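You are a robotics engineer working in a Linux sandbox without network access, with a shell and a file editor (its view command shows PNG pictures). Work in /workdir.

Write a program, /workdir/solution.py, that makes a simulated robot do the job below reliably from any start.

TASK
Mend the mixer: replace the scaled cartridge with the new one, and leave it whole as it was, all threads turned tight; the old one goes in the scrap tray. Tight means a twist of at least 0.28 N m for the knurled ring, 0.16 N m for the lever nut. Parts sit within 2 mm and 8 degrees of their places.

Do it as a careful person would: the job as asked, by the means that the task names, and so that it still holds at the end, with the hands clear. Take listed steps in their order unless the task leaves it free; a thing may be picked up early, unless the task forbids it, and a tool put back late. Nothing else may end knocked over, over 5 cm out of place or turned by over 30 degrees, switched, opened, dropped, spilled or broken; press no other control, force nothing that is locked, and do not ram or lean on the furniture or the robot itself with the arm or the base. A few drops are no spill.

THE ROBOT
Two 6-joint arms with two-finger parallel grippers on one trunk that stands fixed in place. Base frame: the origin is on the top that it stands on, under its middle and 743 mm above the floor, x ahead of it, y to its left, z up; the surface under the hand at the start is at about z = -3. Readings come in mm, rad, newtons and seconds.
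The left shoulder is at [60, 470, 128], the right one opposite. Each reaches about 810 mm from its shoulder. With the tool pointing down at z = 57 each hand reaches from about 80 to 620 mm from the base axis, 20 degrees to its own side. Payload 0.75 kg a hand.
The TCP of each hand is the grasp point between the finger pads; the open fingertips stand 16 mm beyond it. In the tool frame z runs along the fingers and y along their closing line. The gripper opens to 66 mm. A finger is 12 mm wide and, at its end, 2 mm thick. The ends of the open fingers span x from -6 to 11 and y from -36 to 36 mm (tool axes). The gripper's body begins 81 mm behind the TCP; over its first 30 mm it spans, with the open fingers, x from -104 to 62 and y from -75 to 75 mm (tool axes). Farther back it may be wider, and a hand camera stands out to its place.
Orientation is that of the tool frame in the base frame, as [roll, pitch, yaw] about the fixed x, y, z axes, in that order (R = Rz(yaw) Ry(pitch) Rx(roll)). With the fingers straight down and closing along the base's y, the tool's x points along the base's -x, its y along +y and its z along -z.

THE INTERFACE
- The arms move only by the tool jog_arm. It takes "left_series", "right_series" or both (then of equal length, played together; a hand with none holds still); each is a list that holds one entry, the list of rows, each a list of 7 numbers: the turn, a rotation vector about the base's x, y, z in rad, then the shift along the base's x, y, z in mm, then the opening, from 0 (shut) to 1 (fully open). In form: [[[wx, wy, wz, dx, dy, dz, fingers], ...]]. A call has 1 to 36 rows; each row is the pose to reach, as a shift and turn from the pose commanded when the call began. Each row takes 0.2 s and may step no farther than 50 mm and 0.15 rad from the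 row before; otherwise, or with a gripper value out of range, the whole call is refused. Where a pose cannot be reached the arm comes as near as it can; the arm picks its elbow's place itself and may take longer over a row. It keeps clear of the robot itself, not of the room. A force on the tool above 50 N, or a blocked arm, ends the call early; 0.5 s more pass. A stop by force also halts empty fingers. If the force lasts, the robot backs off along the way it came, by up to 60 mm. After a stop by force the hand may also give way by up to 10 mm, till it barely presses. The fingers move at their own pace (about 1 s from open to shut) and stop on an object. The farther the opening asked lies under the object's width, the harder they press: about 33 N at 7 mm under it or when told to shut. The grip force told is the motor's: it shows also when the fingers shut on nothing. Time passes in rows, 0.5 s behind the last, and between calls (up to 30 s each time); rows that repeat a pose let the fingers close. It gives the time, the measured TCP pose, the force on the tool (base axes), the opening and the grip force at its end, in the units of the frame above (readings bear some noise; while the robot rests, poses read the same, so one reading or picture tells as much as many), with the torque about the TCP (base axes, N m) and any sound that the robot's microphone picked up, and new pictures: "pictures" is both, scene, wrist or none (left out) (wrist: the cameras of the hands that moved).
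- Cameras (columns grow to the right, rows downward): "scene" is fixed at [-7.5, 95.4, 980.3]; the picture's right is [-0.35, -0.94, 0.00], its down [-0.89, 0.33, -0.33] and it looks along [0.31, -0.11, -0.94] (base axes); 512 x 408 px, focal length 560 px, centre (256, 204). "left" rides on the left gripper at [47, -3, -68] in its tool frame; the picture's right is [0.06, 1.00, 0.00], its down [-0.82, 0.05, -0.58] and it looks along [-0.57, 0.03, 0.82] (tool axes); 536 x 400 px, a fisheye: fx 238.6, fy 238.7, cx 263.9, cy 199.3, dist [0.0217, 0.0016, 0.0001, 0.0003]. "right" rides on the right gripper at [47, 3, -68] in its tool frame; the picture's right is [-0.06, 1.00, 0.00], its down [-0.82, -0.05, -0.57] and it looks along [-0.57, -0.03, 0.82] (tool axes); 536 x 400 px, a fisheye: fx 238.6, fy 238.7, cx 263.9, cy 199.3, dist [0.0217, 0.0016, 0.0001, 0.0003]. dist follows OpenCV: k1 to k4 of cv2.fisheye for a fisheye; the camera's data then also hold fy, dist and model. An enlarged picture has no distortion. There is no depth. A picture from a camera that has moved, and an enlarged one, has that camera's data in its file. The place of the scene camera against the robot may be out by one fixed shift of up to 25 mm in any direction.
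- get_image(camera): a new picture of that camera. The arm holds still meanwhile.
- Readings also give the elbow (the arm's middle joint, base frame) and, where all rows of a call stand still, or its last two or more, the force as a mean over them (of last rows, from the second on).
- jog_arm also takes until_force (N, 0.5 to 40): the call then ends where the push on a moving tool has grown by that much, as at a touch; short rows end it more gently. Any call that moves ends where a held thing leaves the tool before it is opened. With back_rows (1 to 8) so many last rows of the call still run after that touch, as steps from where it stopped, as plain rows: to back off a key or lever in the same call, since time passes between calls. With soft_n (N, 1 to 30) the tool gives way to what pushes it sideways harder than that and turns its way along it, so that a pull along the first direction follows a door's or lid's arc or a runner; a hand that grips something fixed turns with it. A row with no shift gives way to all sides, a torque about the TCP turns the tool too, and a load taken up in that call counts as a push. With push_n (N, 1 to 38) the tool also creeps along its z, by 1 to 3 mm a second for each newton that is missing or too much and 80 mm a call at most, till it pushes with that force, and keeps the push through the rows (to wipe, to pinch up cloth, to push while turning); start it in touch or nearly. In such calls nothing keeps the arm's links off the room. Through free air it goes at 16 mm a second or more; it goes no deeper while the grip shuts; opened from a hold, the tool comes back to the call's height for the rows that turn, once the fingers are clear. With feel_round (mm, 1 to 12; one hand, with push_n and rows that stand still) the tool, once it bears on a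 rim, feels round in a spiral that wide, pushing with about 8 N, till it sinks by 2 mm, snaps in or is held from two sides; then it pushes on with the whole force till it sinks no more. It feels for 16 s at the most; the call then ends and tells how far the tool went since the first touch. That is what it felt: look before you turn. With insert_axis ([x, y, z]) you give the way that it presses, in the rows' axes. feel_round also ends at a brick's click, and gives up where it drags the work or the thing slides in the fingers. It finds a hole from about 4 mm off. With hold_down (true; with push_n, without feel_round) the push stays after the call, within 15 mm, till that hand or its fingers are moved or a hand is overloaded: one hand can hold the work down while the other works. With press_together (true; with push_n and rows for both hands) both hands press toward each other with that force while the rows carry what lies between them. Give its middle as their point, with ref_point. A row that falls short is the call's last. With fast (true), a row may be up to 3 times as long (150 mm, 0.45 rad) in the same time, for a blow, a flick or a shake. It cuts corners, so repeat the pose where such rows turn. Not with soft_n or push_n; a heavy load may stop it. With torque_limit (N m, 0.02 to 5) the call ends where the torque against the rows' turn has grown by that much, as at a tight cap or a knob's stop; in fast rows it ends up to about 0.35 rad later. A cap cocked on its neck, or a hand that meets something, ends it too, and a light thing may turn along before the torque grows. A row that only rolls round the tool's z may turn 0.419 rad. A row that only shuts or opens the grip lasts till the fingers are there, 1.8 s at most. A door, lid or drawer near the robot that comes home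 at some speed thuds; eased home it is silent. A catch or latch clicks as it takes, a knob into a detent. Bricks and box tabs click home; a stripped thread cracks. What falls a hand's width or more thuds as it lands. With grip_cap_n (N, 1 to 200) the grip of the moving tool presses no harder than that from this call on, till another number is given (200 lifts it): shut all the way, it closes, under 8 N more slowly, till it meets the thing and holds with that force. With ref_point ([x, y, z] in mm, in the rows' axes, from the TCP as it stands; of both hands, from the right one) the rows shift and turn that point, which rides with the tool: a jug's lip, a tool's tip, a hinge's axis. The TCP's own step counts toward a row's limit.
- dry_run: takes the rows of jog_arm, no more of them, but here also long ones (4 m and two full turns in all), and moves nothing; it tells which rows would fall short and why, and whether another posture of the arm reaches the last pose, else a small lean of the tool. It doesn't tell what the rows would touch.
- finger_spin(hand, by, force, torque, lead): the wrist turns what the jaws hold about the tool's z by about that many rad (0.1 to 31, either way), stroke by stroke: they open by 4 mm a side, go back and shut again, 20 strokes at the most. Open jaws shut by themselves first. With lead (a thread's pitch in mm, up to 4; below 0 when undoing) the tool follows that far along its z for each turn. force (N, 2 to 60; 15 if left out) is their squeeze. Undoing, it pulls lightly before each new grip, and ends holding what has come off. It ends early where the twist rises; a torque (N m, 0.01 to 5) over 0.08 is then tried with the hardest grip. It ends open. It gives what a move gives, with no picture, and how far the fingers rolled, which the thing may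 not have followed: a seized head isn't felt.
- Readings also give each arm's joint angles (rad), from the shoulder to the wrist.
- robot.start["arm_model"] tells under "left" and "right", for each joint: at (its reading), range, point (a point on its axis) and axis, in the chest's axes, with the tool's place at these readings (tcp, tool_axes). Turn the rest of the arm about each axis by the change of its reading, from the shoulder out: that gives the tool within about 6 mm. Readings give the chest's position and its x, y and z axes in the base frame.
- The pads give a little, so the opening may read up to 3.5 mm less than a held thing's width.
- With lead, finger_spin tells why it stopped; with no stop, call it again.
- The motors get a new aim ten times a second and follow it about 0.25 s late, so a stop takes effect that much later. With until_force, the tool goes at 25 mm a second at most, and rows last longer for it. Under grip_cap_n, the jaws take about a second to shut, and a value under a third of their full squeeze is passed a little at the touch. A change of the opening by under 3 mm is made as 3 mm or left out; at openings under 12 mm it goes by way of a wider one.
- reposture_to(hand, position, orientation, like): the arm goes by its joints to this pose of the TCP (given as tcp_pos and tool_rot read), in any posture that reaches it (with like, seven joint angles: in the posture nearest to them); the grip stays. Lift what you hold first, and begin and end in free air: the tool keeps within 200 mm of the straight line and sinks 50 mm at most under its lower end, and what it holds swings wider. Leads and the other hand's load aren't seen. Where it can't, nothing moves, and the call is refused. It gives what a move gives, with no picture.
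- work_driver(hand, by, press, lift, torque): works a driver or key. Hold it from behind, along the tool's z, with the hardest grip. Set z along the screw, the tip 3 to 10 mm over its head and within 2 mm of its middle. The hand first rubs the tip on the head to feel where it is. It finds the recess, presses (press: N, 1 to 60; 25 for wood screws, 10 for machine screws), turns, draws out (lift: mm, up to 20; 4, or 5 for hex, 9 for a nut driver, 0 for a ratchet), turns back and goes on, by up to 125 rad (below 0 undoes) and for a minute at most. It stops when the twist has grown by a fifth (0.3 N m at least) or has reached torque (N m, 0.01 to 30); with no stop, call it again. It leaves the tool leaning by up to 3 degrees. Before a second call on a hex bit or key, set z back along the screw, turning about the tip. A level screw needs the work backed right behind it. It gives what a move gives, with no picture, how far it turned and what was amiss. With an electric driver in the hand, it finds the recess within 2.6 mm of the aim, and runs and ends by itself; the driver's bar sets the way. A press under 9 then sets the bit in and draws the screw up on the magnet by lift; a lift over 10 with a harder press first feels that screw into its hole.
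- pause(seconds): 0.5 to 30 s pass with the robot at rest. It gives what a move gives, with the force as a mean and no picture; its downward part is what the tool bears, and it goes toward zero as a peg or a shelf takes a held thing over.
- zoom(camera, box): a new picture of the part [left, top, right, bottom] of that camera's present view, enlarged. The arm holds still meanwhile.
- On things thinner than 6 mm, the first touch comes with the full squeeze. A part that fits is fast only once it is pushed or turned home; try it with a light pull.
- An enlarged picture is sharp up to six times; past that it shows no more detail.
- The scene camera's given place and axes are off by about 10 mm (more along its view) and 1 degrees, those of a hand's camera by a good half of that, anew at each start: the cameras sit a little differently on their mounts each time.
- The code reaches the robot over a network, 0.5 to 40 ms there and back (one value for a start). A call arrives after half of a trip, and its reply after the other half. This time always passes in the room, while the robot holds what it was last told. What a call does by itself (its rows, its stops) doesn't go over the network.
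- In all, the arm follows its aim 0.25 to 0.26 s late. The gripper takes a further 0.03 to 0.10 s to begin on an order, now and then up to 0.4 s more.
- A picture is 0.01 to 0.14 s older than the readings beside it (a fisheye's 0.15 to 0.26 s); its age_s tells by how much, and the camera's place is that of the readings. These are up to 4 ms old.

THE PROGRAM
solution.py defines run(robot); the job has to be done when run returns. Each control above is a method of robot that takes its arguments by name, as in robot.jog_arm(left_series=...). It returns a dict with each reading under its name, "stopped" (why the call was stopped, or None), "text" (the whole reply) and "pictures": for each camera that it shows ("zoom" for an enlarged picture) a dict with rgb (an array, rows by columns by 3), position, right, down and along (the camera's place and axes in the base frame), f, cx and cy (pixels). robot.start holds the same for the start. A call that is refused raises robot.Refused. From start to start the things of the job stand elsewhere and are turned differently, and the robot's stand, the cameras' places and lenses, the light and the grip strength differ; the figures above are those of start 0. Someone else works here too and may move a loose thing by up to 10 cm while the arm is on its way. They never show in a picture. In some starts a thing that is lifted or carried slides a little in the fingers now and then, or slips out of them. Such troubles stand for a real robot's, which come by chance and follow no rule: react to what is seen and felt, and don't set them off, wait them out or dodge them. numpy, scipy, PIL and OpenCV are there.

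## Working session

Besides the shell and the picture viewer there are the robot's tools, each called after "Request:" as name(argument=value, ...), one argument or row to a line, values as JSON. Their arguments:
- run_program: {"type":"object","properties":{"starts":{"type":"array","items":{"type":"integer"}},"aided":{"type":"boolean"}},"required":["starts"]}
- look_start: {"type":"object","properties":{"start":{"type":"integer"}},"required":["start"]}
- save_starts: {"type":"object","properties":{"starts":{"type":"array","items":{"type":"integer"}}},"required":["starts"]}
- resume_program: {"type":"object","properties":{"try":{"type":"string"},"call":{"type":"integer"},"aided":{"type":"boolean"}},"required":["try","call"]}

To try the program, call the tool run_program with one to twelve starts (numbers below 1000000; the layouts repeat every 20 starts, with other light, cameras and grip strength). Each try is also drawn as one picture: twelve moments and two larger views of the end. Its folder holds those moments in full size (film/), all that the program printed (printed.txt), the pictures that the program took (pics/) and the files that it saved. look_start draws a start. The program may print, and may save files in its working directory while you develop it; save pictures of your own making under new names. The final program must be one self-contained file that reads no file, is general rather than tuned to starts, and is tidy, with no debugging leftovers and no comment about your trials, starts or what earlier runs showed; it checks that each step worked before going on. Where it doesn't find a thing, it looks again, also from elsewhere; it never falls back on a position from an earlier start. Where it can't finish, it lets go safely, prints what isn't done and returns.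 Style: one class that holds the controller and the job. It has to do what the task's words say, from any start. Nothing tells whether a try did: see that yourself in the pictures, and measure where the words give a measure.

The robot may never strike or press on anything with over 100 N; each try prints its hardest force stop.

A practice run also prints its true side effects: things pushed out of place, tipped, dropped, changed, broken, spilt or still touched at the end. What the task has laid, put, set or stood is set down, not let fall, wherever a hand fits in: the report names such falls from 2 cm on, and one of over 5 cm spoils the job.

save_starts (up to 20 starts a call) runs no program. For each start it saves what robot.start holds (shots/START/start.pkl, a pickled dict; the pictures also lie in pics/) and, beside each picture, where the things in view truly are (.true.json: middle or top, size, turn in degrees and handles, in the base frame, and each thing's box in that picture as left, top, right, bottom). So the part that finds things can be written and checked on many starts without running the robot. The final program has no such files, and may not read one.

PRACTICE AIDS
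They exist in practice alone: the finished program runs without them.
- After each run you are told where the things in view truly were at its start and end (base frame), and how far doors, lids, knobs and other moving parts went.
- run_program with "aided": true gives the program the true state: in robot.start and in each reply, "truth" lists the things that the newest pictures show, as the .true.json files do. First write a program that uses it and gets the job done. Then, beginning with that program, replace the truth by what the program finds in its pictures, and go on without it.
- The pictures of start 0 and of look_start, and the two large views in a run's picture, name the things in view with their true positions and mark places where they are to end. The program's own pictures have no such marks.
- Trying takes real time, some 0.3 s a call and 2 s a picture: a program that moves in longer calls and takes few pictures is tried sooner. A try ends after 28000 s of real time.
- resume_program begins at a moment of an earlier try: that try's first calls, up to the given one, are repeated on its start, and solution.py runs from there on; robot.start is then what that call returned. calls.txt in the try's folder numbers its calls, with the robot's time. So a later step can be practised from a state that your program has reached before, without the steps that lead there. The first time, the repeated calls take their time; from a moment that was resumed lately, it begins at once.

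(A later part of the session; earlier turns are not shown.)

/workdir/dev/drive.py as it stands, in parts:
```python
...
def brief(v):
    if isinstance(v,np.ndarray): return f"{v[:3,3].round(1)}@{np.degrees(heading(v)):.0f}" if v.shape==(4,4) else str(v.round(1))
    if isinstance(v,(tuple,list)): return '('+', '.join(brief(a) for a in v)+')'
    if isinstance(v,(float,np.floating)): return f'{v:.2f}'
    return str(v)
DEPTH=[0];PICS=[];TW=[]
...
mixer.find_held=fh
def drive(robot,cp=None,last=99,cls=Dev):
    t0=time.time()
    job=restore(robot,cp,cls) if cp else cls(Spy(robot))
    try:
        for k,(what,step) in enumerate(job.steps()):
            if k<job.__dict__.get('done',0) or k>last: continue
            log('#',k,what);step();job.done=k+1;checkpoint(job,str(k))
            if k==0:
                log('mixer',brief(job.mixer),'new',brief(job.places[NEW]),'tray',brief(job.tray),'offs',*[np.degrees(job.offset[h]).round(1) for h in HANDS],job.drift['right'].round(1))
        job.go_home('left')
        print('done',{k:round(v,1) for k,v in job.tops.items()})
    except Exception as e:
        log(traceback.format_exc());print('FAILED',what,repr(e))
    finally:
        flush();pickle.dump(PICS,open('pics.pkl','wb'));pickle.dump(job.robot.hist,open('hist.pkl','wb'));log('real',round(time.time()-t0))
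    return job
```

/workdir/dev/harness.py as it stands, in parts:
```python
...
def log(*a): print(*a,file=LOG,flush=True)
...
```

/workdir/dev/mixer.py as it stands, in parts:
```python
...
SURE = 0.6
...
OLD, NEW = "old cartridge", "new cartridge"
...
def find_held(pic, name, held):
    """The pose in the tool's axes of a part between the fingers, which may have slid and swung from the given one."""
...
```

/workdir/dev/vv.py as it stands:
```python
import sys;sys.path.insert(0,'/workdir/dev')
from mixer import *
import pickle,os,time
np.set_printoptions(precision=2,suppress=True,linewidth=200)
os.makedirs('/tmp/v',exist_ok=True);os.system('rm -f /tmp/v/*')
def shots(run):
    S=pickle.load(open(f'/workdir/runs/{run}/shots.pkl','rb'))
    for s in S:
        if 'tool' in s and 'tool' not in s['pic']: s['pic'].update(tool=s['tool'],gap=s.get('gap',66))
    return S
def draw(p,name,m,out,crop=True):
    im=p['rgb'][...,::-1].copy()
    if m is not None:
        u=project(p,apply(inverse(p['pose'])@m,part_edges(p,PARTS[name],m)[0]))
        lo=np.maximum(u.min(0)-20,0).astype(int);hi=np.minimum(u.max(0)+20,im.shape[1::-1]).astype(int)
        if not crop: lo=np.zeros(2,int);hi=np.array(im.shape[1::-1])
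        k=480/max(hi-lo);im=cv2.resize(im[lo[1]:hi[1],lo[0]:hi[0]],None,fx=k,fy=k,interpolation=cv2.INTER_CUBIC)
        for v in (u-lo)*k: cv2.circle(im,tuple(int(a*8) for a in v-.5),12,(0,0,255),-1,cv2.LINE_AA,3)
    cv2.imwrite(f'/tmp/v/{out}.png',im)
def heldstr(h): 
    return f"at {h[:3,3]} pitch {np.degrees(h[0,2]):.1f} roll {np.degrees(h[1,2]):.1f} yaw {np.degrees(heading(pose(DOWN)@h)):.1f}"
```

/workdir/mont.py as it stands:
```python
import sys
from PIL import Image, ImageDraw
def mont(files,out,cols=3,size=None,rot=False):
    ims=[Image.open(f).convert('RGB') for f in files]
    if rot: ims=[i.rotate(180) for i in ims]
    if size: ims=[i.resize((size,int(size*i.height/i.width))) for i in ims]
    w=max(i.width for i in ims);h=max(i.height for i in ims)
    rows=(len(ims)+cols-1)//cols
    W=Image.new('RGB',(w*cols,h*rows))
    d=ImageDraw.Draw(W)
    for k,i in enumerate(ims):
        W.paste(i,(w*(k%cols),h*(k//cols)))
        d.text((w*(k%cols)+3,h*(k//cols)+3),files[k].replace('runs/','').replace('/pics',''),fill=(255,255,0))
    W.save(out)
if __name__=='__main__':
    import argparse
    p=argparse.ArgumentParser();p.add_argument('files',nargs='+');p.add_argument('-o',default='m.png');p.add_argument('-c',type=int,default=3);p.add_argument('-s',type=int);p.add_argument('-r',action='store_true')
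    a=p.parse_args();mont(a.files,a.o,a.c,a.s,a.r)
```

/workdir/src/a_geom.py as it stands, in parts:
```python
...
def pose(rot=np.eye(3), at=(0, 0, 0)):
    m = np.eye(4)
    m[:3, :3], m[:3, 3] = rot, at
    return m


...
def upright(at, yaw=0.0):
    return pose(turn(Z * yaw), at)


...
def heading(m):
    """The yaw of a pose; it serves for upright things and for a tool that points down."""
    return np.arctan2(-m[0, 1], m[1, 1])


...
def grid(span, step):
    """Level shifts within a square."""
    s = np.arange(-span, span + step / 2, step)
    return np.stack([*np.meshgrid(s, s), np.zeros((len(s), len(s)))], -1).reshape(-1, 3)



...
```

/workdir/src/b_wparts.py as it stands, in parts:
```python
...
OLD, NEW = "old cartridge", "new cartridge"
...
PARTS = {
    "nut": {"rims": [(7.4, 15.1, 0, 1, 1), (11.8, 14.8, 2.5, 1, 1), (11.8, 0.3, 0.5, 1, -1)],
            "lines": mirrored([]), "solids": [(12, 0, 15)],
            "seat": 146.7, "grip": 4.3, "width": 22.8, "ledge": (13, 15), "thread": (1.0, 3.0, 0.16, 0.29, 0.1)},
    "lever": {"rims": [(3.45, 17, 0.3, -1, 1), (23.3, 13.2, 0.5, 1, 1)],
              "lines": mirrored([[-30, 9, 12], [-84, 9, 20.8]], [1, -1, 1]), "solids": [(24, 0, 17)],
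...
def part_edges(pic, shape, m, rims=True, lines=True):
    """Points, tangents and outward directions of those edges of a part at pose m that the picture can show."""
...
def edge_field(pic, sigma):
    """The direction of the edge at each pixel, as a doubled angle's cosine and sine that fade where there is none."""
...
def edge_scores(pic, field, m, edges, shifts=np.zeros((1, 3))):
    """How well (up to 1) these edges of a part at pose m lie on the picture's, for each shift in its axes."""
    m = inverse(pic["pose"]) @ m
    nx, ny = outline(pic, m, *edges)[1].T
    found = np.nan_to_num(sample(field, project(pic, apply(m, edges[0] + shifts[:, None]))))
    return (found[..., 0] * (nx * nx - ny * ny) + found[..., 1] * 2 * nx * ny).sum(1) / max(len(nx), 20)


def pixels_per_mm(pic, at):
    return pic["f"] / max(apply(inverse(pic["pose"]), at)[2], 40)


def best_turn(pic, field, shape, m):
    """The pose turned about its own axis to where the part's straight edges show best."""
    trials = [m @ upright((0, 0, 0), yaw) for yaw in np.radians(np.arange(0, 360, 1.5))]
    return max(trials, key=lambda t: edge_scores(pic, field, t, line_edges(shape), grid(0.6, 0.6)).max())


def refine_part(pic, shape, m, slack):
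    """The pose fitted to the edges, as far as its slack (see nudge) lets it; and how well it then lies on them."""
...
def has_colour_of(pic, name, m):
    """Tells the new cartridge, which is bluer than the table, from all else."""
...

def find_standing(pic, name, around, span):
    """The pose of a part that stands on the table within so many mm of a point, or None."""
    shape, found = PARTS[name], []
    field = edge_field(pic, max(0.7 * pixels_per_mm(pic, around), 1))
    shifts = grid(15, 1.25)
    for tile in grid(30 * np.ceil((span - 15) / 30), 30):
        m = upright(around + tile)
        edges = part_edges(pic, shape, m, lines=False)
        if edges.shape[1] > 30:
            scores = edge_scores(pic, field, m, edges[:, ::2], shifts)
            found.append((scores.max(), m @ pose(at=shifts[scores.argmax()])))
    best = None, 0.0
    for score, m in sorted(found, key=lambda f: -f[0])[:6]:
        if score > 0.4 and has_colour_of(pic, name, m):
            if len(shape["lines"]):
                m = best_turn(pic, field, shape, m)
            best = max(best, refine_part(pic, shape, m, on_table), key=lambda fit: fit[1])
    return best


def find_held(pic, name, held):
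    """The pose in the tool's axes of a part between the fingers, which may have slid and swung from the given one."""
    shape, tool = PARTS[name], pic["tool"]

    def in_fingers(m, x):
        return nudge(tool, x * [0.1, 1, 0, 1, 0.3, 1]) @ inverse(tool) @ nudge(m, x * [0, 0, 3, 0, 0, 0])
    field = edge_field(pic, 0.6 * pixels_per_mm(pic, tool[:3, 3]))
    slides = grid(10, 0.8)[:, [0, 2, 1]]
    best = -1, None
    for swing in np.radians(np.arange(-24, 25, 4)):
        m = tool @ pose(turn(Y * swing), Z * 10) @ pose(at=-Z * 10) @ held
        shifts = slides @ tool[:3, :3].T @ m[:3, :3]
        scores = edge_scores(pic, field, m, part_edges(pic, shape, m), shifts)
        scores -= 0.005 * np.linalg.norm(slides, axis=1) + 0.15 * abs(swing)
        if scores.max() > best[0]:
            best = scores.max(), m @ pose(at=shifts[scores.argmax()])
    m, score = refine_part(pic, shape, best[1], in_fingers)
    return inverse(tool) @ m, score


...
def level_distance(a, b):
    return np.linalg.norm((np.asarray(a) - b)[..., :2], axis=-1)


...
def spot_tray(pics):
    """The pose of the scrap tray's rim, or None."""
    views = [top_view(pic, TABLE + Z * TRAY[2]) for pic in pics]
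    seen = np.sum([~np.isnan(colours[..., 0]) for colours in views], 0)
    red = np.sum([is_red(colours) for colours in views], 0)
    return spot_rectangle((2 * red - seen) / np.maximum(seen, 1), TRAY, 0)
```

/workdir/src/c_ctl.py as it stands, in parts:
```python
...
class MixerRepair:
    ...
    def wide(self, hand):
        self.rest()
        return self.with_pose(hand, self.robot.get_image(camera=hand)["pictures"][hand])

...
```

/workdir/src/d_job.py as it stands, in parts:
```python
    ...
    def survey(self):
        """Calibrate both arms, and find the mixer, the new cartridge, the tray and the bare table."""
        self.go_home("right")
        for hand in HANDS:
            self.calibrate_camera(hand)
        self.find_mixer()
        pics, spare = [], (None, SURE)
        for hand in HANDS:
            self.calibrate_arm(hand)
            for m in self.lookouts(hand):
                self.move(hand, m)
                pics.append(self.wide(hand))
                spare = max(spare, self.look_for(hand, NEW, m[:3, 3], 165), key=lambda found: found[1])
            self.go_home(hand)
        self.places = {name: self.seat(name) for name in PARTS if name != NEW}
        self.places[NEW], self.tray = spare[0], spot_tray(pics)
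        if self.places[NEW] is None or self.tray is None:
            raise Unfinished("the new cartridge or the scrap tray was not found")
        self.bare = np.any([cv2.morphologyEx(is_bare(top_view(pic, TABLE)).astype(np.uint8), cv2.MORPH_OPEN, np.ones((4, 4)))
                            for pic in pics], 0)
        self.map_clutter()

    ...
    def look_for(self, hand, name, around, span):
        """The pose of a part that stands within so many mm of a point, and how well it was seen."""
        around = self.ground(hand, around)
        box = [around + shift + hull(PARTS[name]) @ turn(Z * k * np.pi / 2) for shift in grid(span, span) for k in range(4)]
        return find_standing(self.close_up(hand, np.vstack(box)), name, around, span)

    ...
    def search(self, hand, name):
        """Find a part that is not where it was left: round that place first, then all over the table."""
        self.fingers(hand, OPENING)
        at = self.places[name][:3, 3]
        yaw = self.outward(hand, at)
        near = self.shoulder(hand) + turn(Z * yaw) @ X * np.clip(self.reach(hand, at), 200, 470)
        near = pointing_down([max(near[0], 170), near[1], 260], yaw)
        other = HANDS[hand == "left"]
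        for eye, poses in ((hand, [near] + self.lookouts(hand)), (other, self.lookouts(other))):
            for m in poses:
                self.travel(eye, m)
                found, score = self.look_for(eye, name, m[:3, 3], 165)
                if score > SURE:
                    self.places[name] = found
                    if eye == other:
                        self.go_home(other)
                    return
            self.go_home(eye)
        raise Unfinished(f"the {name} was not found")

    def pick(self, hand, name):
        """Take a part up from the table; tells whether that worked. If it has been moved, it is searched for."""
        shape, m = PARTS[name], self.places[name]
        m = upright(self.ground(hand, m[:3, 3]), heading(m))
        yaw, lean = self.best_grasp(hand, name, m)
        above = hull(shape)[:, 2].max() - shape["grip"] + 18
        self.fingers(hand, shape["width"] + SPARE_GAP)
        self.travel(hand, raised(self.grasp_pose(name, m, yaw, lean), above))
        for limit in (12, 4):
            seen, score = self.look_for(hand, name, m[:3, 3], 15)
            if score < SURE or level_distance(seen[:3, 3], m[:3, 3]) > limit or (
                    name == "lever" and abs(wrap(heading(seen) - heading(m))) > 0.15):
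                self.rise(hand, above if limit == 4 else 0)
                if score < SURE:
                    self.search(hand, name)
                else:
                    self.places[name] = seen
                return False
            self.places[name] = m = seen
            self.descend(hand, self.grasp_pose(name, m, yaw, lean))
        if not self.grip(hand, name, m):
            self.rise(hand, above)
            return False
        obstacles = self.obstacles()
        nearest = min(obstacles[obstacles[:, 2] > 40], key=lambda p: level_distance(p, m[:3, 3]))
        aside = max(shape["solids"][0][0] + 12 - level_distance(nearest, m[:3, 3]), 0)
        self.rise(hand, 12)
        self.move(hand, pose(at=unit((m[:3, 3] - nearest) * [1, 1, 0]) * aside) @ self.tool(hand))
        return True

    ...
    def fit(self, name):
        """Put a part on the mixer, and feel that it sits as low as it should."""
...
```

View /workdir/m.png

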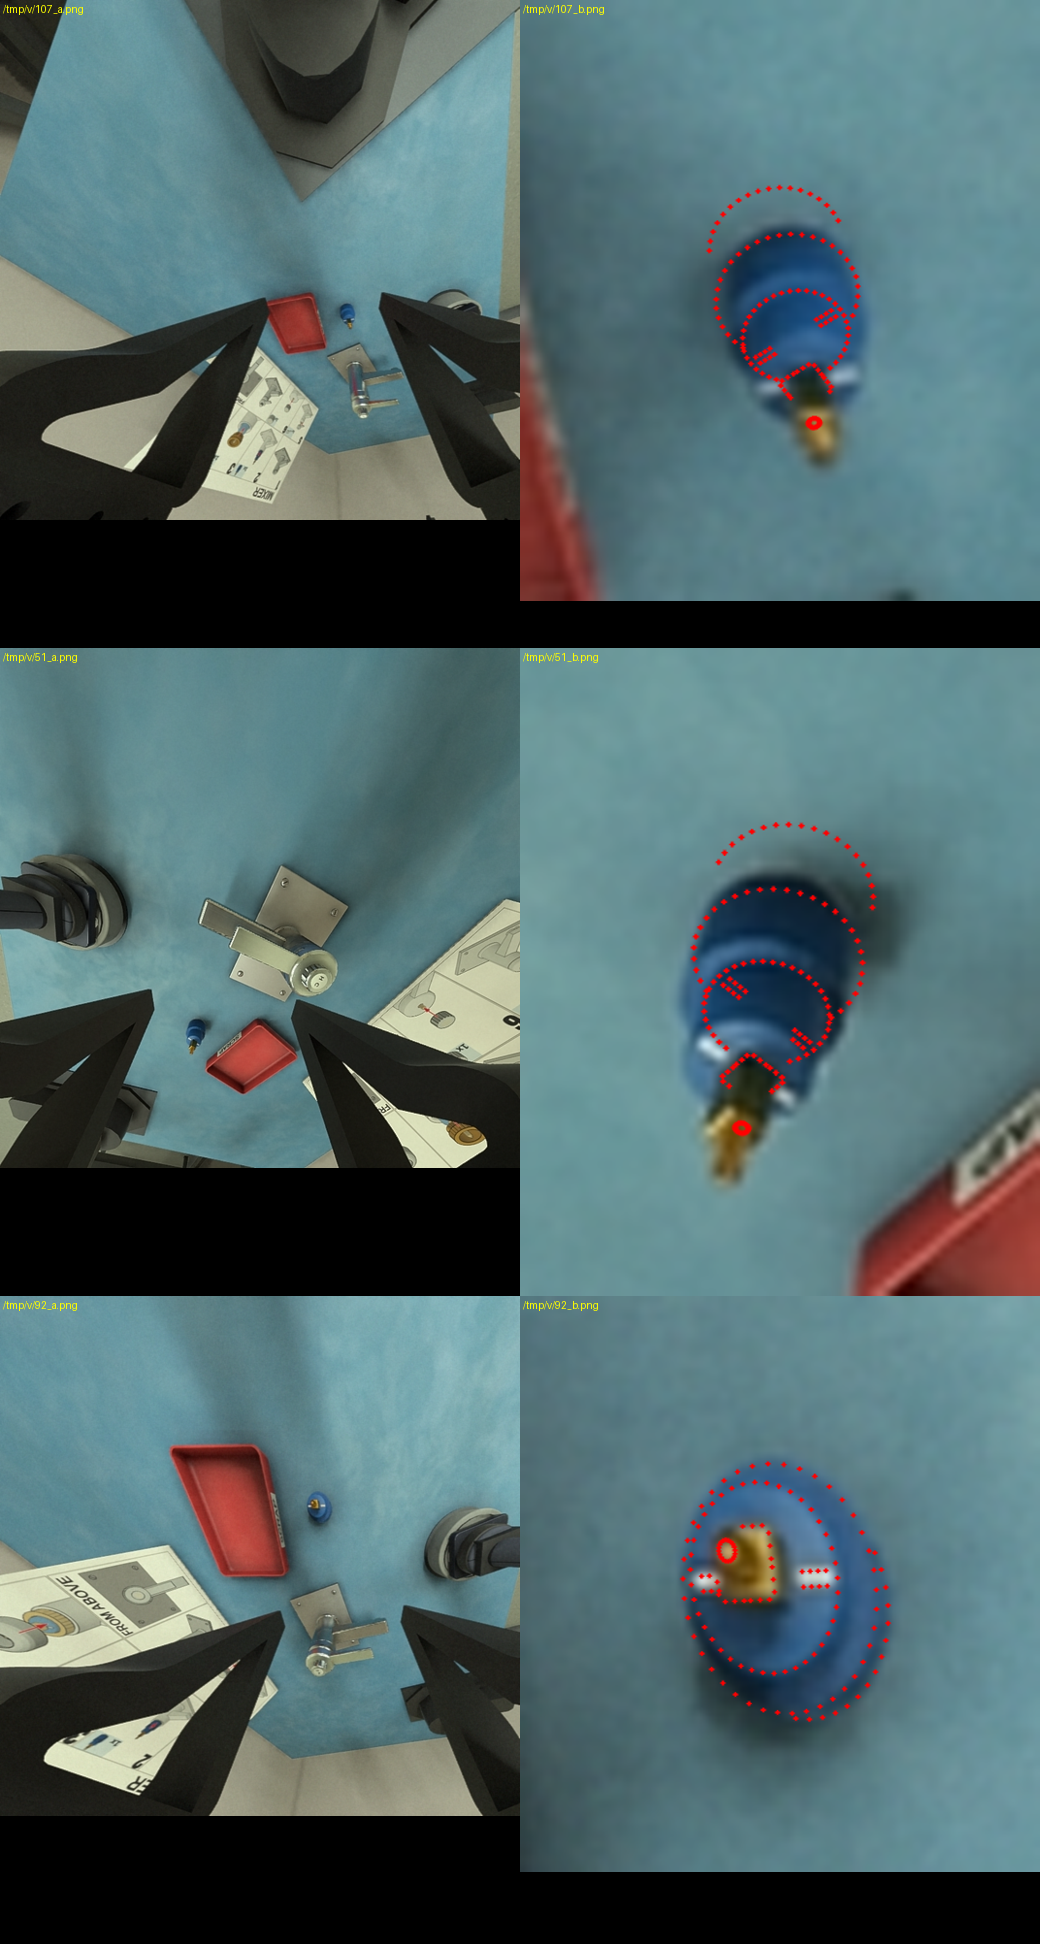

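```bash
cd /workdir && python3 - <<'E'
import re
p='src/b_wparts.py';s=open(p).read()
a=s.index('def find_standing');b=s.index('def find_held')
s=s[:a]+'''def candidates(pic, name, around, span):
    """Poses within so many mm of a point at which a part may be standing, the likeliest first."""
    field = edge_field(pic, max(0.7 * pixels_per_mm(pic, around), 1))
    shifts, found = grid(15, 1.25), []
    for tile in grid(15 * np.ceil(span / 15 - 1), 30):
        m = upright(around + tile)
        edges = part_edges(pic, PARTS[name], m, lines=False)
        if edges.shape[1] > 30:
            scores = edge_scores(pic, field, m, edges[:, ::2], shifts)
            found.append((scores.max(), m @ pose(at=shifts[scores.argmax()])))
    return [m for score, m in sorted(found, key=lambda f: -f[0])[:10] if score > 0.3 and has_colour_of(pic, name, m)]


def find_standing(pic, name, around, span):
    """The pose of a part that stands on the table within so many mm of a point, or None."""
    shape, best = PARTS[name], (None, SURE)
    for m in candidates(pic, name, around, span):
        if len(shape["lines"]):
            m = best_turn(pic, shape, m)
        best = max(best, refine_part(pic, shape, m, on_table), key=lambda fit: fit[1])
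    return best[0]


'''+s[b:]
s=s.replace('''def best_turn(pic, field, shape, m):
    """The pose turned about its own axis to where the part's straight edges show best."""
''','''def best_turn(pic, shape, m):
    """The pose turned about its own axis to where the part's straight edges show best."""
    field = edge_field(pic, max(0.7 * pixels_per_mm(pic, m[:3, 3]), 1))
''')
open(p,'w').write(s)
p='src/d_job.py';s=open(p).read()
s=s.replace('''pics, spare = [], (None, SURE)''','''pics, spare = [], None''')
s=s.replace('''                spare = max(spare, self.look_for(hand, NEW, m[:3, 3], 165), key=lambda found: found[1])
''','''                if spare is None:
                    spare = self.scan(hand, NEW, pics[-1])
''').replace('spare[0], spot_tray','spare, spot_tray')
s=s.replace('''of a point, and how well it was seen."""''','''of a point, or None."""''')
s=s.replace('''name, around, span)

    # ------------------------------------------------------------ getting about''','''name, around, span)

    def scan(self, hand, name, pic):
        """Look closely at whatever in a wide picture may be this part; gives its pose, or None."""
        done = [m[:3, 3] for other, m in self.places.items() if other != name] + [self.mixer[:3, 3]]
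        for m in candidates(pic, name, pic["tool"][:3, 3] * [1, 1, 0] + Z * self.floor[hand], 180):
            if level_distance(done, m[:3, 3]).min() > 20:
                done.append(m[:3, 3])
                if (found := self.look_for(hand, name, m[:3, 3], 30)) is not None:
                    return found

    # ------------------------------------------------------------ getting about''')
s=s.replace('''                found, score = self.look_for(eye, name, m[:3, 3], 165)
                if score > SURE:
''','''                if (found := self.scan(eye, name, self.wide(eye))) is not None:
''')
s=s.replace('''            seen, score = self.look_for(hand, name, m[:3, 3], 15)
            if score < SURE or''','''            seen = self.look_for(hand, name, m[:3, 3], 15)
            if seen is None or''').replace('''                if score < SURE:
                    self.search''','''                if seen is None:
                    self.search''')
open(p,'w').write(s)
p='dev/drive.py';s=open(p).read()
s=s.replace("def drive(",'''_rp=mixer.refine_part
def rp(pic,shape,m,slack):
    m,sc=_rp(pic,shape,m,slack)
    if slack is mixer.on_table: log(' '*DEPTH[0]+f' cand {brief(m)} {sc:.2f}')
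    return m,sc
mixer.refine_part=rp
def drive(''')
open(p,'w').write(s)
E
./build.sh; cat build.sh; cat solution.py; cat > /tmp/a.py <<'E'
import sys;sys.path.insert(0,'/workdir/dev')
from vv import *
P=pickle.load(open('runs/030_start0/pics.pkl','rb'))
W=[p for p in P if p['pic'].get('model')=='fisheye'][1:]
for p in W:
    t=time.time();print(p['n'],[m[:3,3].round() for m in candidates(p['pic'],NEW,p['pic']['tool'][:3,3]*[1,1,0],180)],round(time.time()-t,1))
m=spot_tray([p['pic'] for p in W]);print(m[:3,3],np.degrees(heading(m)),P[-1]['truth']['scrap tray'])
E
python3 /tmp/a.py
```

```text
#!/bin/bash
cd /workdir; cat src/[a-z]_*.py > dev/mixer.py
import sys; sys.path.insert(0,'/workdir/dev')
from drive import *
def run(robot):
    drive(robot)
49 [array([ 212., -128.,    0.]), array([285.,  79.,   0.])] 0.3
54 [array([287.,  64.,   0.]), array([296.,  76.,   0.])] 0.3
59 [] 0.3
64 [] 0.3
69 [] 0.3
90 [array([ 209., -131.,    0.])] 0.3
95 [] 0.3
100 [] 0.3
105 [array([ 207., -131.,    0.]), array([ 204., -131.,    0.])] 0.3
110 [] 0.3
[ 332. -160.    0.] 69.0 {'name': 'scrap tray', 'centre': [331.0, -168.0, 12.0], 'size': [160.0, 120.0, 30.0], 'yaw': -111.0, 'tilt': 0, 'foot_top_z': [-3.0, 27.0]}
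```

Request:
run_program(
  starts=[0],
  aided=true,
)

```text
start 0: the program ran to its end; ended at 802 s after 549 calls; force stops 0; side effects: none; picture: runs/031_start0/film.png
truly, at the start (base frame, mm): new cartridge middle [203.0, -136.0, 41.0], turned -110.0 degrees; mixer lever middle [250.0, 59.0, 138.0], turned -93.0 degrees; dome cover middle [282.0, 57.0, 116.0], turned -93.0 degrees; lever nut middle [282.0, 57.0, 151.0], turned -93.0 degrees; scrap tray top [331.0, -168.0, 1.0], turned -111.0 degrees; scrap tray middle [331.0, -168.0, 12.0], turned -111.0 degrees; leaflet middle [606.0, 2.0, 130.0], turned -98.0 degrees
truly, at the end (base frame, mm): new cartridge middle [203.0, -136.0, 41.0], turned -110.0 degrees; mixer lever middle [402.0, 209.0, 8.0], turned 113.0 degrees; knurled ring middle [105.0, 115.0, 6.0], turned -84.0 degrees; dome cover middle [178.0, 189.0, 8.0], turned -101.0 degrees; lever nut middle [288.0, 197.0, 5.0], turned 127.0 degrees; scaled cartridge middle [114.0, -4.0, 41.0], turned -117.0 degrees; scrap tray top [331.0, -168.0, 1.0], turned -111.0 degrees; scrap tray middle [331.0, -168.0, 12.0], turned -111.0 degrees
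FAILED put the old cartridge in the tray Unfinished('the old cartridge could not be brought to the tray')
```

```bash
cd /workdir && cut -c1-210 runs/031_start0/log.txt
```

```text
# 0 look over the table
  cand [ 211.9 -131.7   -2.3]@-105 0.69
  cand [ 211.9 -131.7   -2.3]@75 0.70
  cand [ 210.7 -114.7   -2.3]@-55 0.23
  cand [ 210.7 -114.7   -2.3]@-55 0.23
[51] look_for left new cartridge [ 210.2 -118.4   -2.3] 30 -> [ 211.9 -131.7   -2.3]@75 
== checkpoint 0 call 95 t 129.9
mixer [286.8  63.5  -1.3]@-1 new [ 211.9 -131.7   -2.3]@75 tray [ 332. -160.    0.]@69 offs [-0.   0.3 -0.3 -3.   1.4 -2.3] [ 0.3 -0.1 -0.2 -0.9  0.  -4.9] [6.3 6.7 1.2]
# 1 take off the nut
 [111] press left [286.8  63.5 168.4]@-1 3.00 -> 6.49 tip [ -0.8   0.3 160.2] tilt [-0.1 -0.2] yaw -0.1 gap 13.2 grip 0.9 F [-0.7, 1.6, 7.7] Tz -0.04
[113] feel_foot nut -> 145.32 
> unscrew nut 145.32
 [122] grip left nut [286.8  63.5 144. ]@-1 -> True tip [ -0.4   0.2 149.1] tilt [-0.  -0.2] yaw 159.9 gap 22.7 grip 33.0 F [1.9, -2.9, 0.4] Tz 0.03 held [ 0.4  0.  19.8] pitch 0.2
   rolls *6
 [127] release left -> None tip [  0.1   0.1 149.7] tilt [ 0.2 -0.4] yaw 80.2 gap 37.8 grip 0.1 F [2.2, -3.6, 1.2] Tz 0.01
 [132] grip left nut [286.8  63.5 144.8]@-1 -> True tip [  1.6  -0.6 149.8] tilt [-0.2 -0.4] yaw 160.5 gap 22.9 grip 33.2 F [-1.1, 1.8, -1.0] Tz 0.04 held [-1.7  0.  19.7] pitch 0.4
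   rolls *-8
 [137] release left -> None tip [  0.   -1.8 150.7] tilt [-0.2 -0.3] yaw 80.4 gap 37.8 grip 0.1 F [1.5, -6.2, 0.6] Tz 0.0
 [142] grip left nut [286.8  63.5 145.6]@-1 -> True tip [ -0.1   0.3 150.2] tilt [0.1 0.1] yaw 160.3 gap 22.9 grip 32.7 F [0.9, -1.6, 0.9] Tz -0.01 held [ 0.2  0.  19.3] pitch -0.1
   rolls *-2
 [147] release left -> None tip [ -0.1   0.1 150.8] tilt [0.3 0. ] yaw 80.6 gap 37.8 grip 0.0 F [2.8, -4.9, 0.0] Tz 0.04
 [152] grip left nut [286.8  63.5 146.3]@-1 -> True tip [ -0.6   0.2 151.1] tilt [ 0.4 -0. ] yaw 160.4 gap 22.7 grip 32.9 F [0.8, -5.3, -0.1] Tz -0.03 held [ 0.6  0.  19.5] pitch -0.1
   rolls *1
 [157] release left -> None tip [ -0.1   0.6 151.8] tilt [0.5 0.1] yaw 80.9 gap 37.8 grip 0.1 F [2.4, -4.4, 0.3] Tz -0.01
 [165] grip left nut [286.8  63.5 147.1]@-1 -> True tip [ -0.7   0.2 153.1] tilt [0.4 0.3] yaw 160.3 gap 22.9 grip 32.9 F [-0.6, 1.2, 0.0] Tz 0.02 held [ 0.7  0.  20.7] pitch -0.4
   rolls *-2
 [170] release left -> None tip [ -0.1   0.6 153.9] tilt [0.4 0.3] yaw 80.6 gap 37.8 grip 0.1 F [3.2, -5.3, 1.3] Tz -0.01
 [175] grip left nut [286.8  63.5 147.9]@-1 -> True tip [ -0.2   0.  153.6] tilt [0.3 0.3] yaw 160.1 gap 23.1 grip 33.1 F [-0.6, 1.6, -0.5] Tz 0.0 held [ 0.2  0.  20.4] pitch -0.4
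  rolls *0
[178] unscrew nut 145.32 -> None 
> set_down left aside
 [179] plan_spot left aside -> [288.  204.1  18. ]@65 
 [183] spot_is_as_known left aside [288.  204.   -2.3] -> True 
   seen [-0.2  0.  19.5] pitch -0.6 dyaw -0.0 score 0.93
 [186] look_at_held left -> True  held [ 0.2  0.  20.4] pitch -0.4
 [195] press left [288.  204.1   6. ]@65 -> 11.70 tip [ -1.3 140.    3.1] tilt [-0.  -0.6] yaw 66.6 gap 23.1 grip 33.2 F [1.3, -1.3, 16.1] Tz -0.06
 [197] release left -> None tip [ -1.3 140.    3.2] tilt [-0.1 -0.8] yaw 66.6 gap 38.0 grip 0.1 F [1.6, -2.2, -1.8] Tz -0.02
[198] set_down left aside -> aside 
== checkpoint 1 call 198 t 273.8
# 2 take off the lever
 [210] press left [286.8  63.5 153.4]@-1 3.00 -> 6.83 tip [  0.4  -0.2 145.5] tilt [-0.4 -0.1] yaw 0.1 gap 19.9 grip 0.3 F [1.7, -1.5, 11.5] Tz -0.03
[212] feel_foot lever -> 128.63 
[216] grip left lever [286.8  63.5 127.3]@-1 -> True tip [ -0.3  -0.4 131.7] tilt [-0.2 -0.1] yaw 0.1 gap 47.2 grip 32.0 F [-1.5, 2.9, 1.9] Tz 0.02 held [-0.3  0.  19. ] pitch -0.1
> set_down left aside
 [217] plan_spot left aside -> [372.3 204.1  16.6]@-155 
 [222] spot_is_as_known left aside [372.  204.   -2.5] -> True 
   seen [-0.2 -0.  17.4] pitch 4.9 dyaw -0.6 score 0.83
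 [225] look_at_held left -> False  held [-0.2 -0.  17.4] pitch 4.9
 [233] press left [370.8 203.7   2.9]@-156 -> 13.04 tip [ 83.3 143.    1.3] tilt [ 1.5 -5.2] yaw -154.6 gap 47.0 grip 32.2 F [2.2, -2.3, 14.6] Tz 0.02
 [235] release left -> None tip [ 83.1 143.    1.4] tilt [ 1.4 -5.1] yaw -154.6 gap 62.2 grip 0.1 F [1.6, -2.1, -1.1] Tz -0.03
[236] set_down left aside -> aside 
== checkpoint 2 call 236 t 330.4
# 3 take off the dome
 [251] press left [286.8  63.5 135.7]@-1 3.00 -> 6.68 tip [ -0.1   0.4 127.7] tilt [-0.1 -0.2] yaw 0.1 gap 25.6 grip 1.6 F [-5.2, 9.9, 6.1] Tz -0.01
[253] feel_foot dome -> 107.22 
[259] grip left dome [286.8  63.5 105.9]@-1 -> True tip [  0.5   0.  111.2] tilt [-0.2 -0.5] yaw 0.1 gap 47.0 grip 32.9 F [0.4, 0.3, 0.5] Tz 0.0 held [ 0.6  0.  20. ] pitch -0.5
> set_down left aside
 [260] plan_spot left aside -> [180.4 192.   18. ]@-9 
 [264] spot_is_as_known left aside [180.  192.   -1.9] -> True 
   seen [ 0.9  0.1 19.3] pitch -0.7 dyaw -0.0 score 0.88
 [267] look_at_held left -> True  held [ 0.6  0.  20. ] pitch -0.5
 [275] press left [180.4 192.    6. ]@-9 -> 11.84 tip [-109.6  126.4    3.2] tilt [-0.5 -0.6] yaw -8.1 gap 47.0 grip 32.8 F [-2.4, 5.4, 14.2] Tz 0.06
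 [277] release left -> None tip [-108.9  126.8    3.1] tilt [-0.3 -0.8] yaw -8.0 gap 61.9 grip 0.0 F [1.9, -3.4, -1.3] Tz 0.02
[278] set_down left aside -> aside 
== checkpoint 3 call 278 t 392.0
# 4 take off the ring
 [291] press left [286.8  63.5 125.3]@-1 3.00 -> 7.44 tip [  0.7  -1.  118. ] tilt [-0.4 -0.3] yaw 0.1 gap 30.9 grip 0.0 F [0.4, 0.2, 10.4] Tz -0.02
[293] feel_foot ring -> 100.14 
> unscrew ring 100.14
 [309] grip left ring [286.8  63.5  98.8]@-1 -> True tip [  0.1   0.1 111.1] tilt [ 0.1 -0. ] yaw 160.0 gap 39.7 grip 33.1 F [-0.8, 2.3, 0.1] Tz 0.04 held [-0.   0.  26.9] pitch -0.0
   rolls *-5
 [314] release left -> None tip [  0.1  -0.7 112.1] tilt [ 0.1 -0.1] yaw 80.1 gap 54.6 grip 0.0 F [2.2, -4.9, 1.2] Tz 0.02
 [318] grip left ring [286.8  63.5 100. ]@-1 -> True tip [  0.2  -0.1 113.9] tilt [ 0.4 -0.1] yaw 160.0 gap 40.1 grip 33.2 F [-1.5, 3.6, 0.3] Tz 0.0 held [-0.2  0.  28.6] pitch -0.0
   rolls *-2
 [323] release left -> None tip [ -0.2  -1.  114.8] tilt [ 0.3 -0.1] yaw 80.2 gap 55.0 grip 0.2 F [2.2, -5.5, 0.9] Tz -0.01
 [328] grip left ring [286.8  63.5 101.2]@-1 -> True tip [ -1.    0.3 112.2] tilt [0.4 0.3] yaw 159.7 gap 39.9 grip 32.7 F [2.9, -6.2, 5.6] Tz -0.04 held [ 1.1  0.  25.7] pitch -0.4
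   rolls *-4
 [333] release left -> None tip [  0.5   0.5 112.8] tilt [0.4 0.1] yaw 80.1 gap 54.8 grip 0.0 F [3.3, -6.1, 1.5] Tz -0.02
 [342] grip left ring [286.8  63.5 102.3]@-1 -> True tip [ -0.5   0.3 114.3] tilt [0.4 0.4] yaw 159.8 gap 39.9 grip 33.3 F [-0.3, 0.0, -0.8] Tz 0.03 held [ 0.7  0.  26.6] pitch -0.5
  rolls *4
[345] unscrew ring 100.14 -> None 
> set_down left aside
 [346] plan_spot left aside -> [108.3 119.7  24.6]@-54 
 [350] spot_is_as_known left aside [108. 120.  -2.] -> True 
   seen [ 0.3  0.  26. ] pitch -0.4 dyaw -0.0 score 0.89
 [353] look_at_held left -> True  held [ 0.7  0.  26.6] pitch -0.5
 [360] press left [108.3 119.7  12.6]@-54 -> 11.73 tip [-179.7   50.1    9.7] tilt [-1.2 -0.1] yaw -52.1 gap 39.9 grip 32.8 F [0.7, -2.0, 13.2] Tz 0.0
 [362] release left -> None tip [-179.9   50.1    9.8] tilt [-1.2 -0.1] yaw -52.1 gap 54.8 grip 0.1 F [0.5, -2.1, -0.9] Tz 0.0
[363] set_down left aside -> aside 
== checkpoint 4 call 363 t 513.7
# 5 take off the old cartridge
 [375] press left [286.8  63.5 127.2]@-1 3.00 -> 9.17 tip [  0.7  -0.4 121.7] tilt [-0.2 -0.3] yaw 0.0 gap 16.8 grip 0.2 F [-2.1, 3.3, 8.8] Tz 0.01
[377] feel_foot old cartridge -> 71.77 
> draw_out old cartridge 71.77
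 [383] grip left old cartridge [286.8  63.5  70.5]@-1 -> True tip [ -0.1   0.  111.6] tilt [0. 0.] yaw 0.1 gap 24.8 grip 32.5 F [-0.3, -1.3, -0.1] Tz 0.03 held [-0.2  0.  55.8] pitch 0.0
[403] draw_out old cartridge 71.77 -> None 
== checkpoint 5 call 404 t 567.9
# 6 put the old cartridge in the tray
> set_down left tray between
 [404] plan_spot left tray -> None 
 [404] plan_spot left between -> [119.9   0.   53.6]@-25 
 [408] spot_is_as_known left between [120.    0.   -2.2] -> True 
   seen [-0.2  0.  57.4] pitch 0.5 dyaw 0.5 score 0.67
 [411] look_at_held left -> True  held [-0.2  0.  55.8] pitch 0.0
 [417] press left [119.9   0.   41.6]@-25 -> 14.60 tip [-165.7  -68.3   41.6] tilt [-0.3 -0.1] yaw -24.1 gap 24.8 grip 33.1 F [0.5, -3.3, 9.2] Tz -0.02
 [419] release left -> None tip [-165.2  -68.3   41.7] tilt [-0.4 -0.2] yaw -24.2 gap 39.7 grip 0.1 F [0.9, -3.0, 0.6] Tz 0.01
[420] set_down left tray between -> between 
> pick right old cartridge
 [422] best_grasp right old cartridge [119.8  -1.1  -2.3]@-26 -> (0.44, 0) 
   cand [120.8   0.9  -2.3]@-33 0.65
 [427] look_for right old cartridge [119.8  -1.1  -2.3] 15 -> [120.8   0.9  -2.3]@-33 
   cand [121.6   1.2  -2.3]@144 0.57
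 [435] look_for right old cartridge [120.8   0.9  -2.3] 15 -> None 
 > search right old cartridge
    cand [119.4   1.   -2.3]@-26 0.79
    cand [123.7   0.9  -2.3]@88 0.33
    cand [122.   -2.1  -2.3]@59 0.38
    cand [122.   -2.1  -2.3]@59 0.38
  [443] look_for right old cartridge [122.4  -2.2  -2.3] 30 -> [119.4   1.   -2.3]@-26 
 [443] search right old cartridge -> None 
[443] pick right old cartridge -> False 
> pick right old cartridge
 [443] best_grasp right old cartridge [119.4   1.   -2.3]@-26 -> (0.45, 0) 
   cand [120.7   1.2  -2.3]@-19 0.67
 [448] look_for right old cartridge [119.4   1.   -2.3] 15 -> [120.7   1.2  -2.3]@-19 
   cand [121.5   1.2  -2.3]@144 0.56
 [453] look_for right old cartridge [120.7   1.2  -2.3] 15 -> None 
 > search right old cartridge
    cand [119.5   1.   -2.3]@-26 0.77
    cand [119.5   1.   -2.3]@-26 0.77
    cand [119.5   1.   -2.3]@-26 0.77
    cand [119.5   1.   -2.3]@-26 0.77
  [461] look_for right old cartridge [119.2   0.6  -2.3] 30 -> [119.5   1.   -2.3]@-26 
 [461] search right old cartridge -> None 
[461] pick right old cartridge -> False 
> pick right old cartridge
 [461] best_grasp right old cartridge [119.5   1.   -2.3]@-26 -> (0.45, 0) 
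   cand [120.7   1.2  -2.3]@-19 0.61
 [466] look_for right old cartridge [119.5   1.   -2.3] 15 -> [120.7   1.2  -2.3]@-19 
   cand [121.7   1.   -2.3]@-35 0.55
 [471] look_for right old cartridge [120.7   1.2  -2.3] 15 -> None 
 > search right old cartridge
    cand [119.3   1.1  -2.3]@154 0.78
    cand [119.3   1.1  -2.3]@154 0.78
    cand [119.3   1.1  -2.3]@154 0.78
    cand [119.3   1.1  -2.3]@154 0.78
  [479] look_for right old cartridge [119.6   0.7  -2.3] 30 -> [119.3   1.1  -2.3]@154 
 [479] search right old cartridge -> None 
[479] pick right old cartridge -> False 
> pick right old cartridge
 [479] best_grasp right old cartridge [119.3   1.1  -2.3]@154 -> (0.45, 0) 
   cand [120.5   1.1  -2.3]@148 0.69
 [484] look_for right old cartridge [119.3   1.1  -2.3] 15 -> [120.5   1.1  -2.3]@148 
   cand [121.7   1.2  -2.3]@-111 0.57
 [487] look_for right old cartridge [120.5   1.1  -2.3] 15 -> None 
 > search right old cartridge
    cand [119.4   1.2  -2.3]@154 0.79
    cand [119.4   1.2  -2.3]@154 0.79
    cand [119.4   1.2  -2.3]@154 0.79
    cand [119.4   1.2  -2.3]@154 0.79
  [495] look_for right old cartridge [119.2   0.5  -2.3] 30 -> [119.4   1.2  -2.3]@154 
 [495] search right old cartridge -> None 
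[495] pick right old cartridge -> False 
> pick right old cartridge
 [495] best_grasp right old cartridge [119.4   1.2  -2.3]@154 -> (0.45, 0) 
   cand [120.6   1.   -2.3]@148 0.65
 [500] look_for right old cartridge [119.4   1.2  -2.3] 15 -> [120.6   1.   -2.3]@148 
   cand [121.7   1.2  -2.3]@-35 0.58
 [503] look_for right old cartridge [120.6   1.   -2.3] 15 -> None 
 > search right old cartridge
    cand [119.5   1.   -2.3]@154 0.78
    cand [119.5   1.   -2.3]@154 0.78
    cand [119.5   1.   -2.3]@154 0.78
    cand [119.5   1.   -2.3]@154 0.78
  [511] look_for right old cartridge [118.8   0.1  -2.3] 30 -> [119.5   1.   -2.3]@154 
 [511] search right old cartridge -> None 
[511] pick right old cartridge -> False 
> pick right old cartridge
 [511] best_grasp right old cartridge [119.5   1.   -2.3]@154 -> (0.45, 0) 
   cand [120.8   1.1  -2.3]@-19 0.61
 [516] look_for right old cartridge [119.5   1.   -2.3] 15 -> [120.8   1.1  -2.3]@-19 
   cand [121.7   1.4  -2.3]@144 0.57
 [525] look_for right old cartridge [120.8   1.1  -2.3] 15 -> None 
 > search right old cartridge
    cand [119.5   0.9  -2.3]@154 0.79
    cand [119.5   0.9  -2.3]@154 0.79
    cand [119.5   0.9  -2.3]@154 0.79
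    cand [119.5   0.9  -2.3]@154 0.79
  [533] look_for right old cartridge [119.    1.1  -2.3] 30 -> [119.5   0.9  -2.3]@154 
 [533] search right old cartridge -> None 
[533] pick right old cartridge -> False 
> pick right old cartridge
 [533] best_grasp right old cartridge [119.5   0.9  -2.3]@154 -> (0.45, 0) 
   cand [120.5   1.2  -2.3]@-19 0.66
 [538] look_for right old cartridge [119.5   0.9  -2.3] 15 -> [120.5   1.2  -2.3]@-19 
   cand [121.7   0.8  -2.3]@144 0.56
 [541] look_for right old cartridge [120.5   1.2  -2.3] 15 -> None 
 > search right old cartridge
    cand [119.4   1.   -2.3]@-26 0.79
    cand [119.4   1.   -2.3]@-26 0.79
    cand [119.4   1.   -2.3]@-26 0.79
    cand [119.4   1.   -2.3]@-26 0.79
  [549] look_for right old cartridge [118.8   1.1  -2.3] 30 -> [119.4   1.   -2.3]@-26 
 [549] search right old cartridge -> None 
[549] pick right old cartridge -> False 
Traceback (most recent call last):
  File "/workdir/dev/drive.py", line 55, in drive
    log('#',k,what);step();job.done=k+1;checkpoint(job,str(k))
                    ~~~~^^
  File "/workdir/dev/mixer.py", line 1389, in scrap
    raise Unfinished("the old cartridge could not be brought to the tray")
mixer.Unfinished: the old cartridge could not be brought to the tray

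real 733
```

View /workdir/runs/031_start0/film.png

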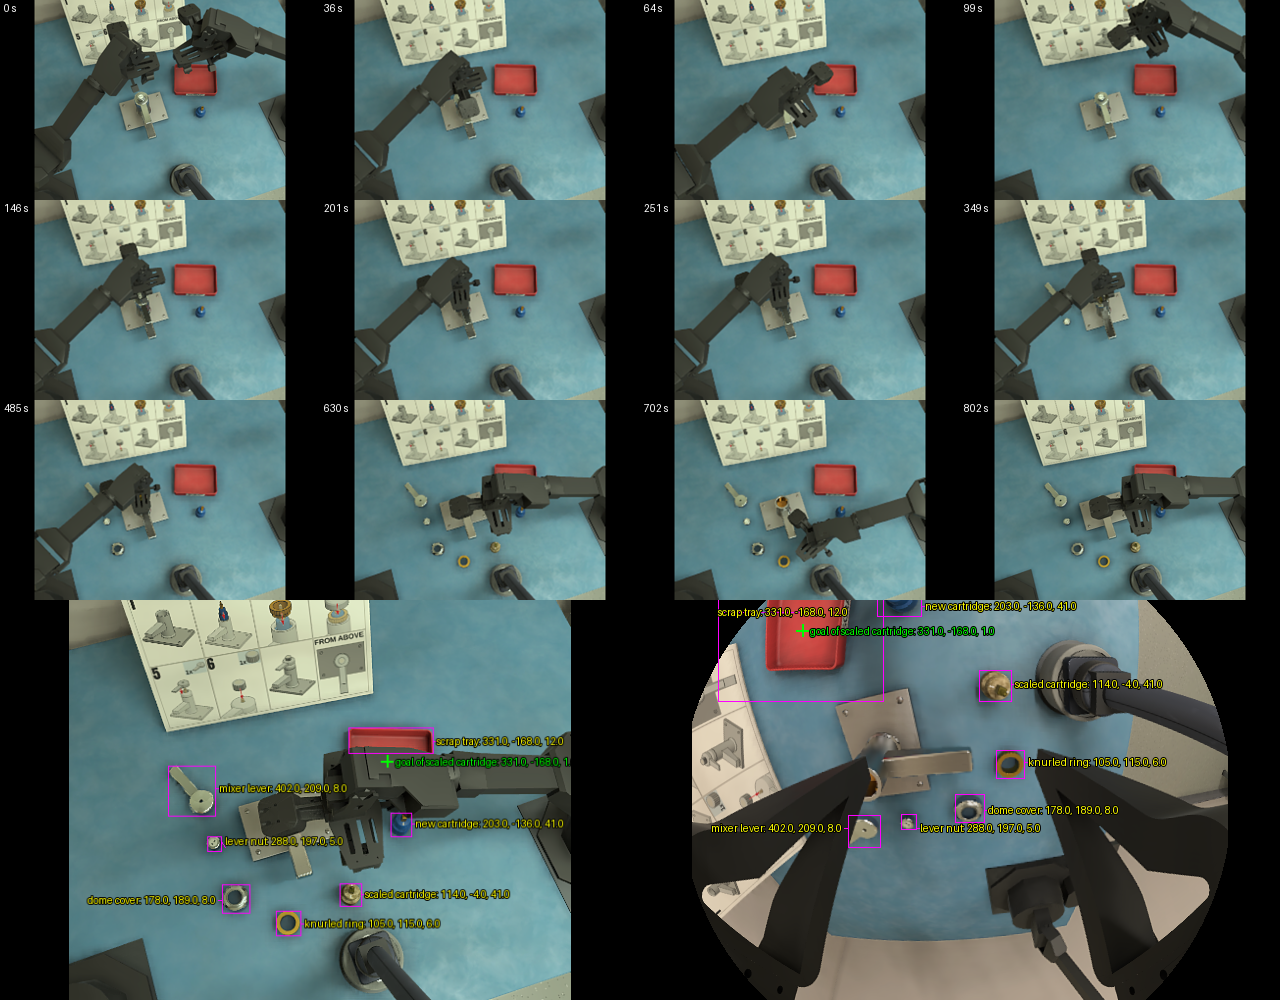

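```bash
cd /workdir && cat > /tmp/a.py <<'E'
import sys;sys.path.insert(0,'/workdir/dev')
from vv import *
import mixer
mixer.SURE=0.3
P=pickle.load(open('runs/031_start0/pics.pkl','rb'))
for p in P:
    pic=p['pic']
    if p['n'] in(427,435,443):
        m=find_standing(pic,OLD,np.r_[120.8,1,-2.3],15)
        draw(pic,OLD,m,f"{p['n']}_b")
    if p['n'] in(225,411):
        name,h=pic['held'];m,s=find_held(pic,name,h);draw(pic,name,pic['tool']@m,f"{p['n']}_h",False)
        if name=='lever': draw(pic,name,pic['tool']@h,f"{p['n']}_g",False)
E
python3 /tmp/a.py && python3 mont.py /tmp/v/*.png -c 3 -s 520
```

```text
(no output)
```

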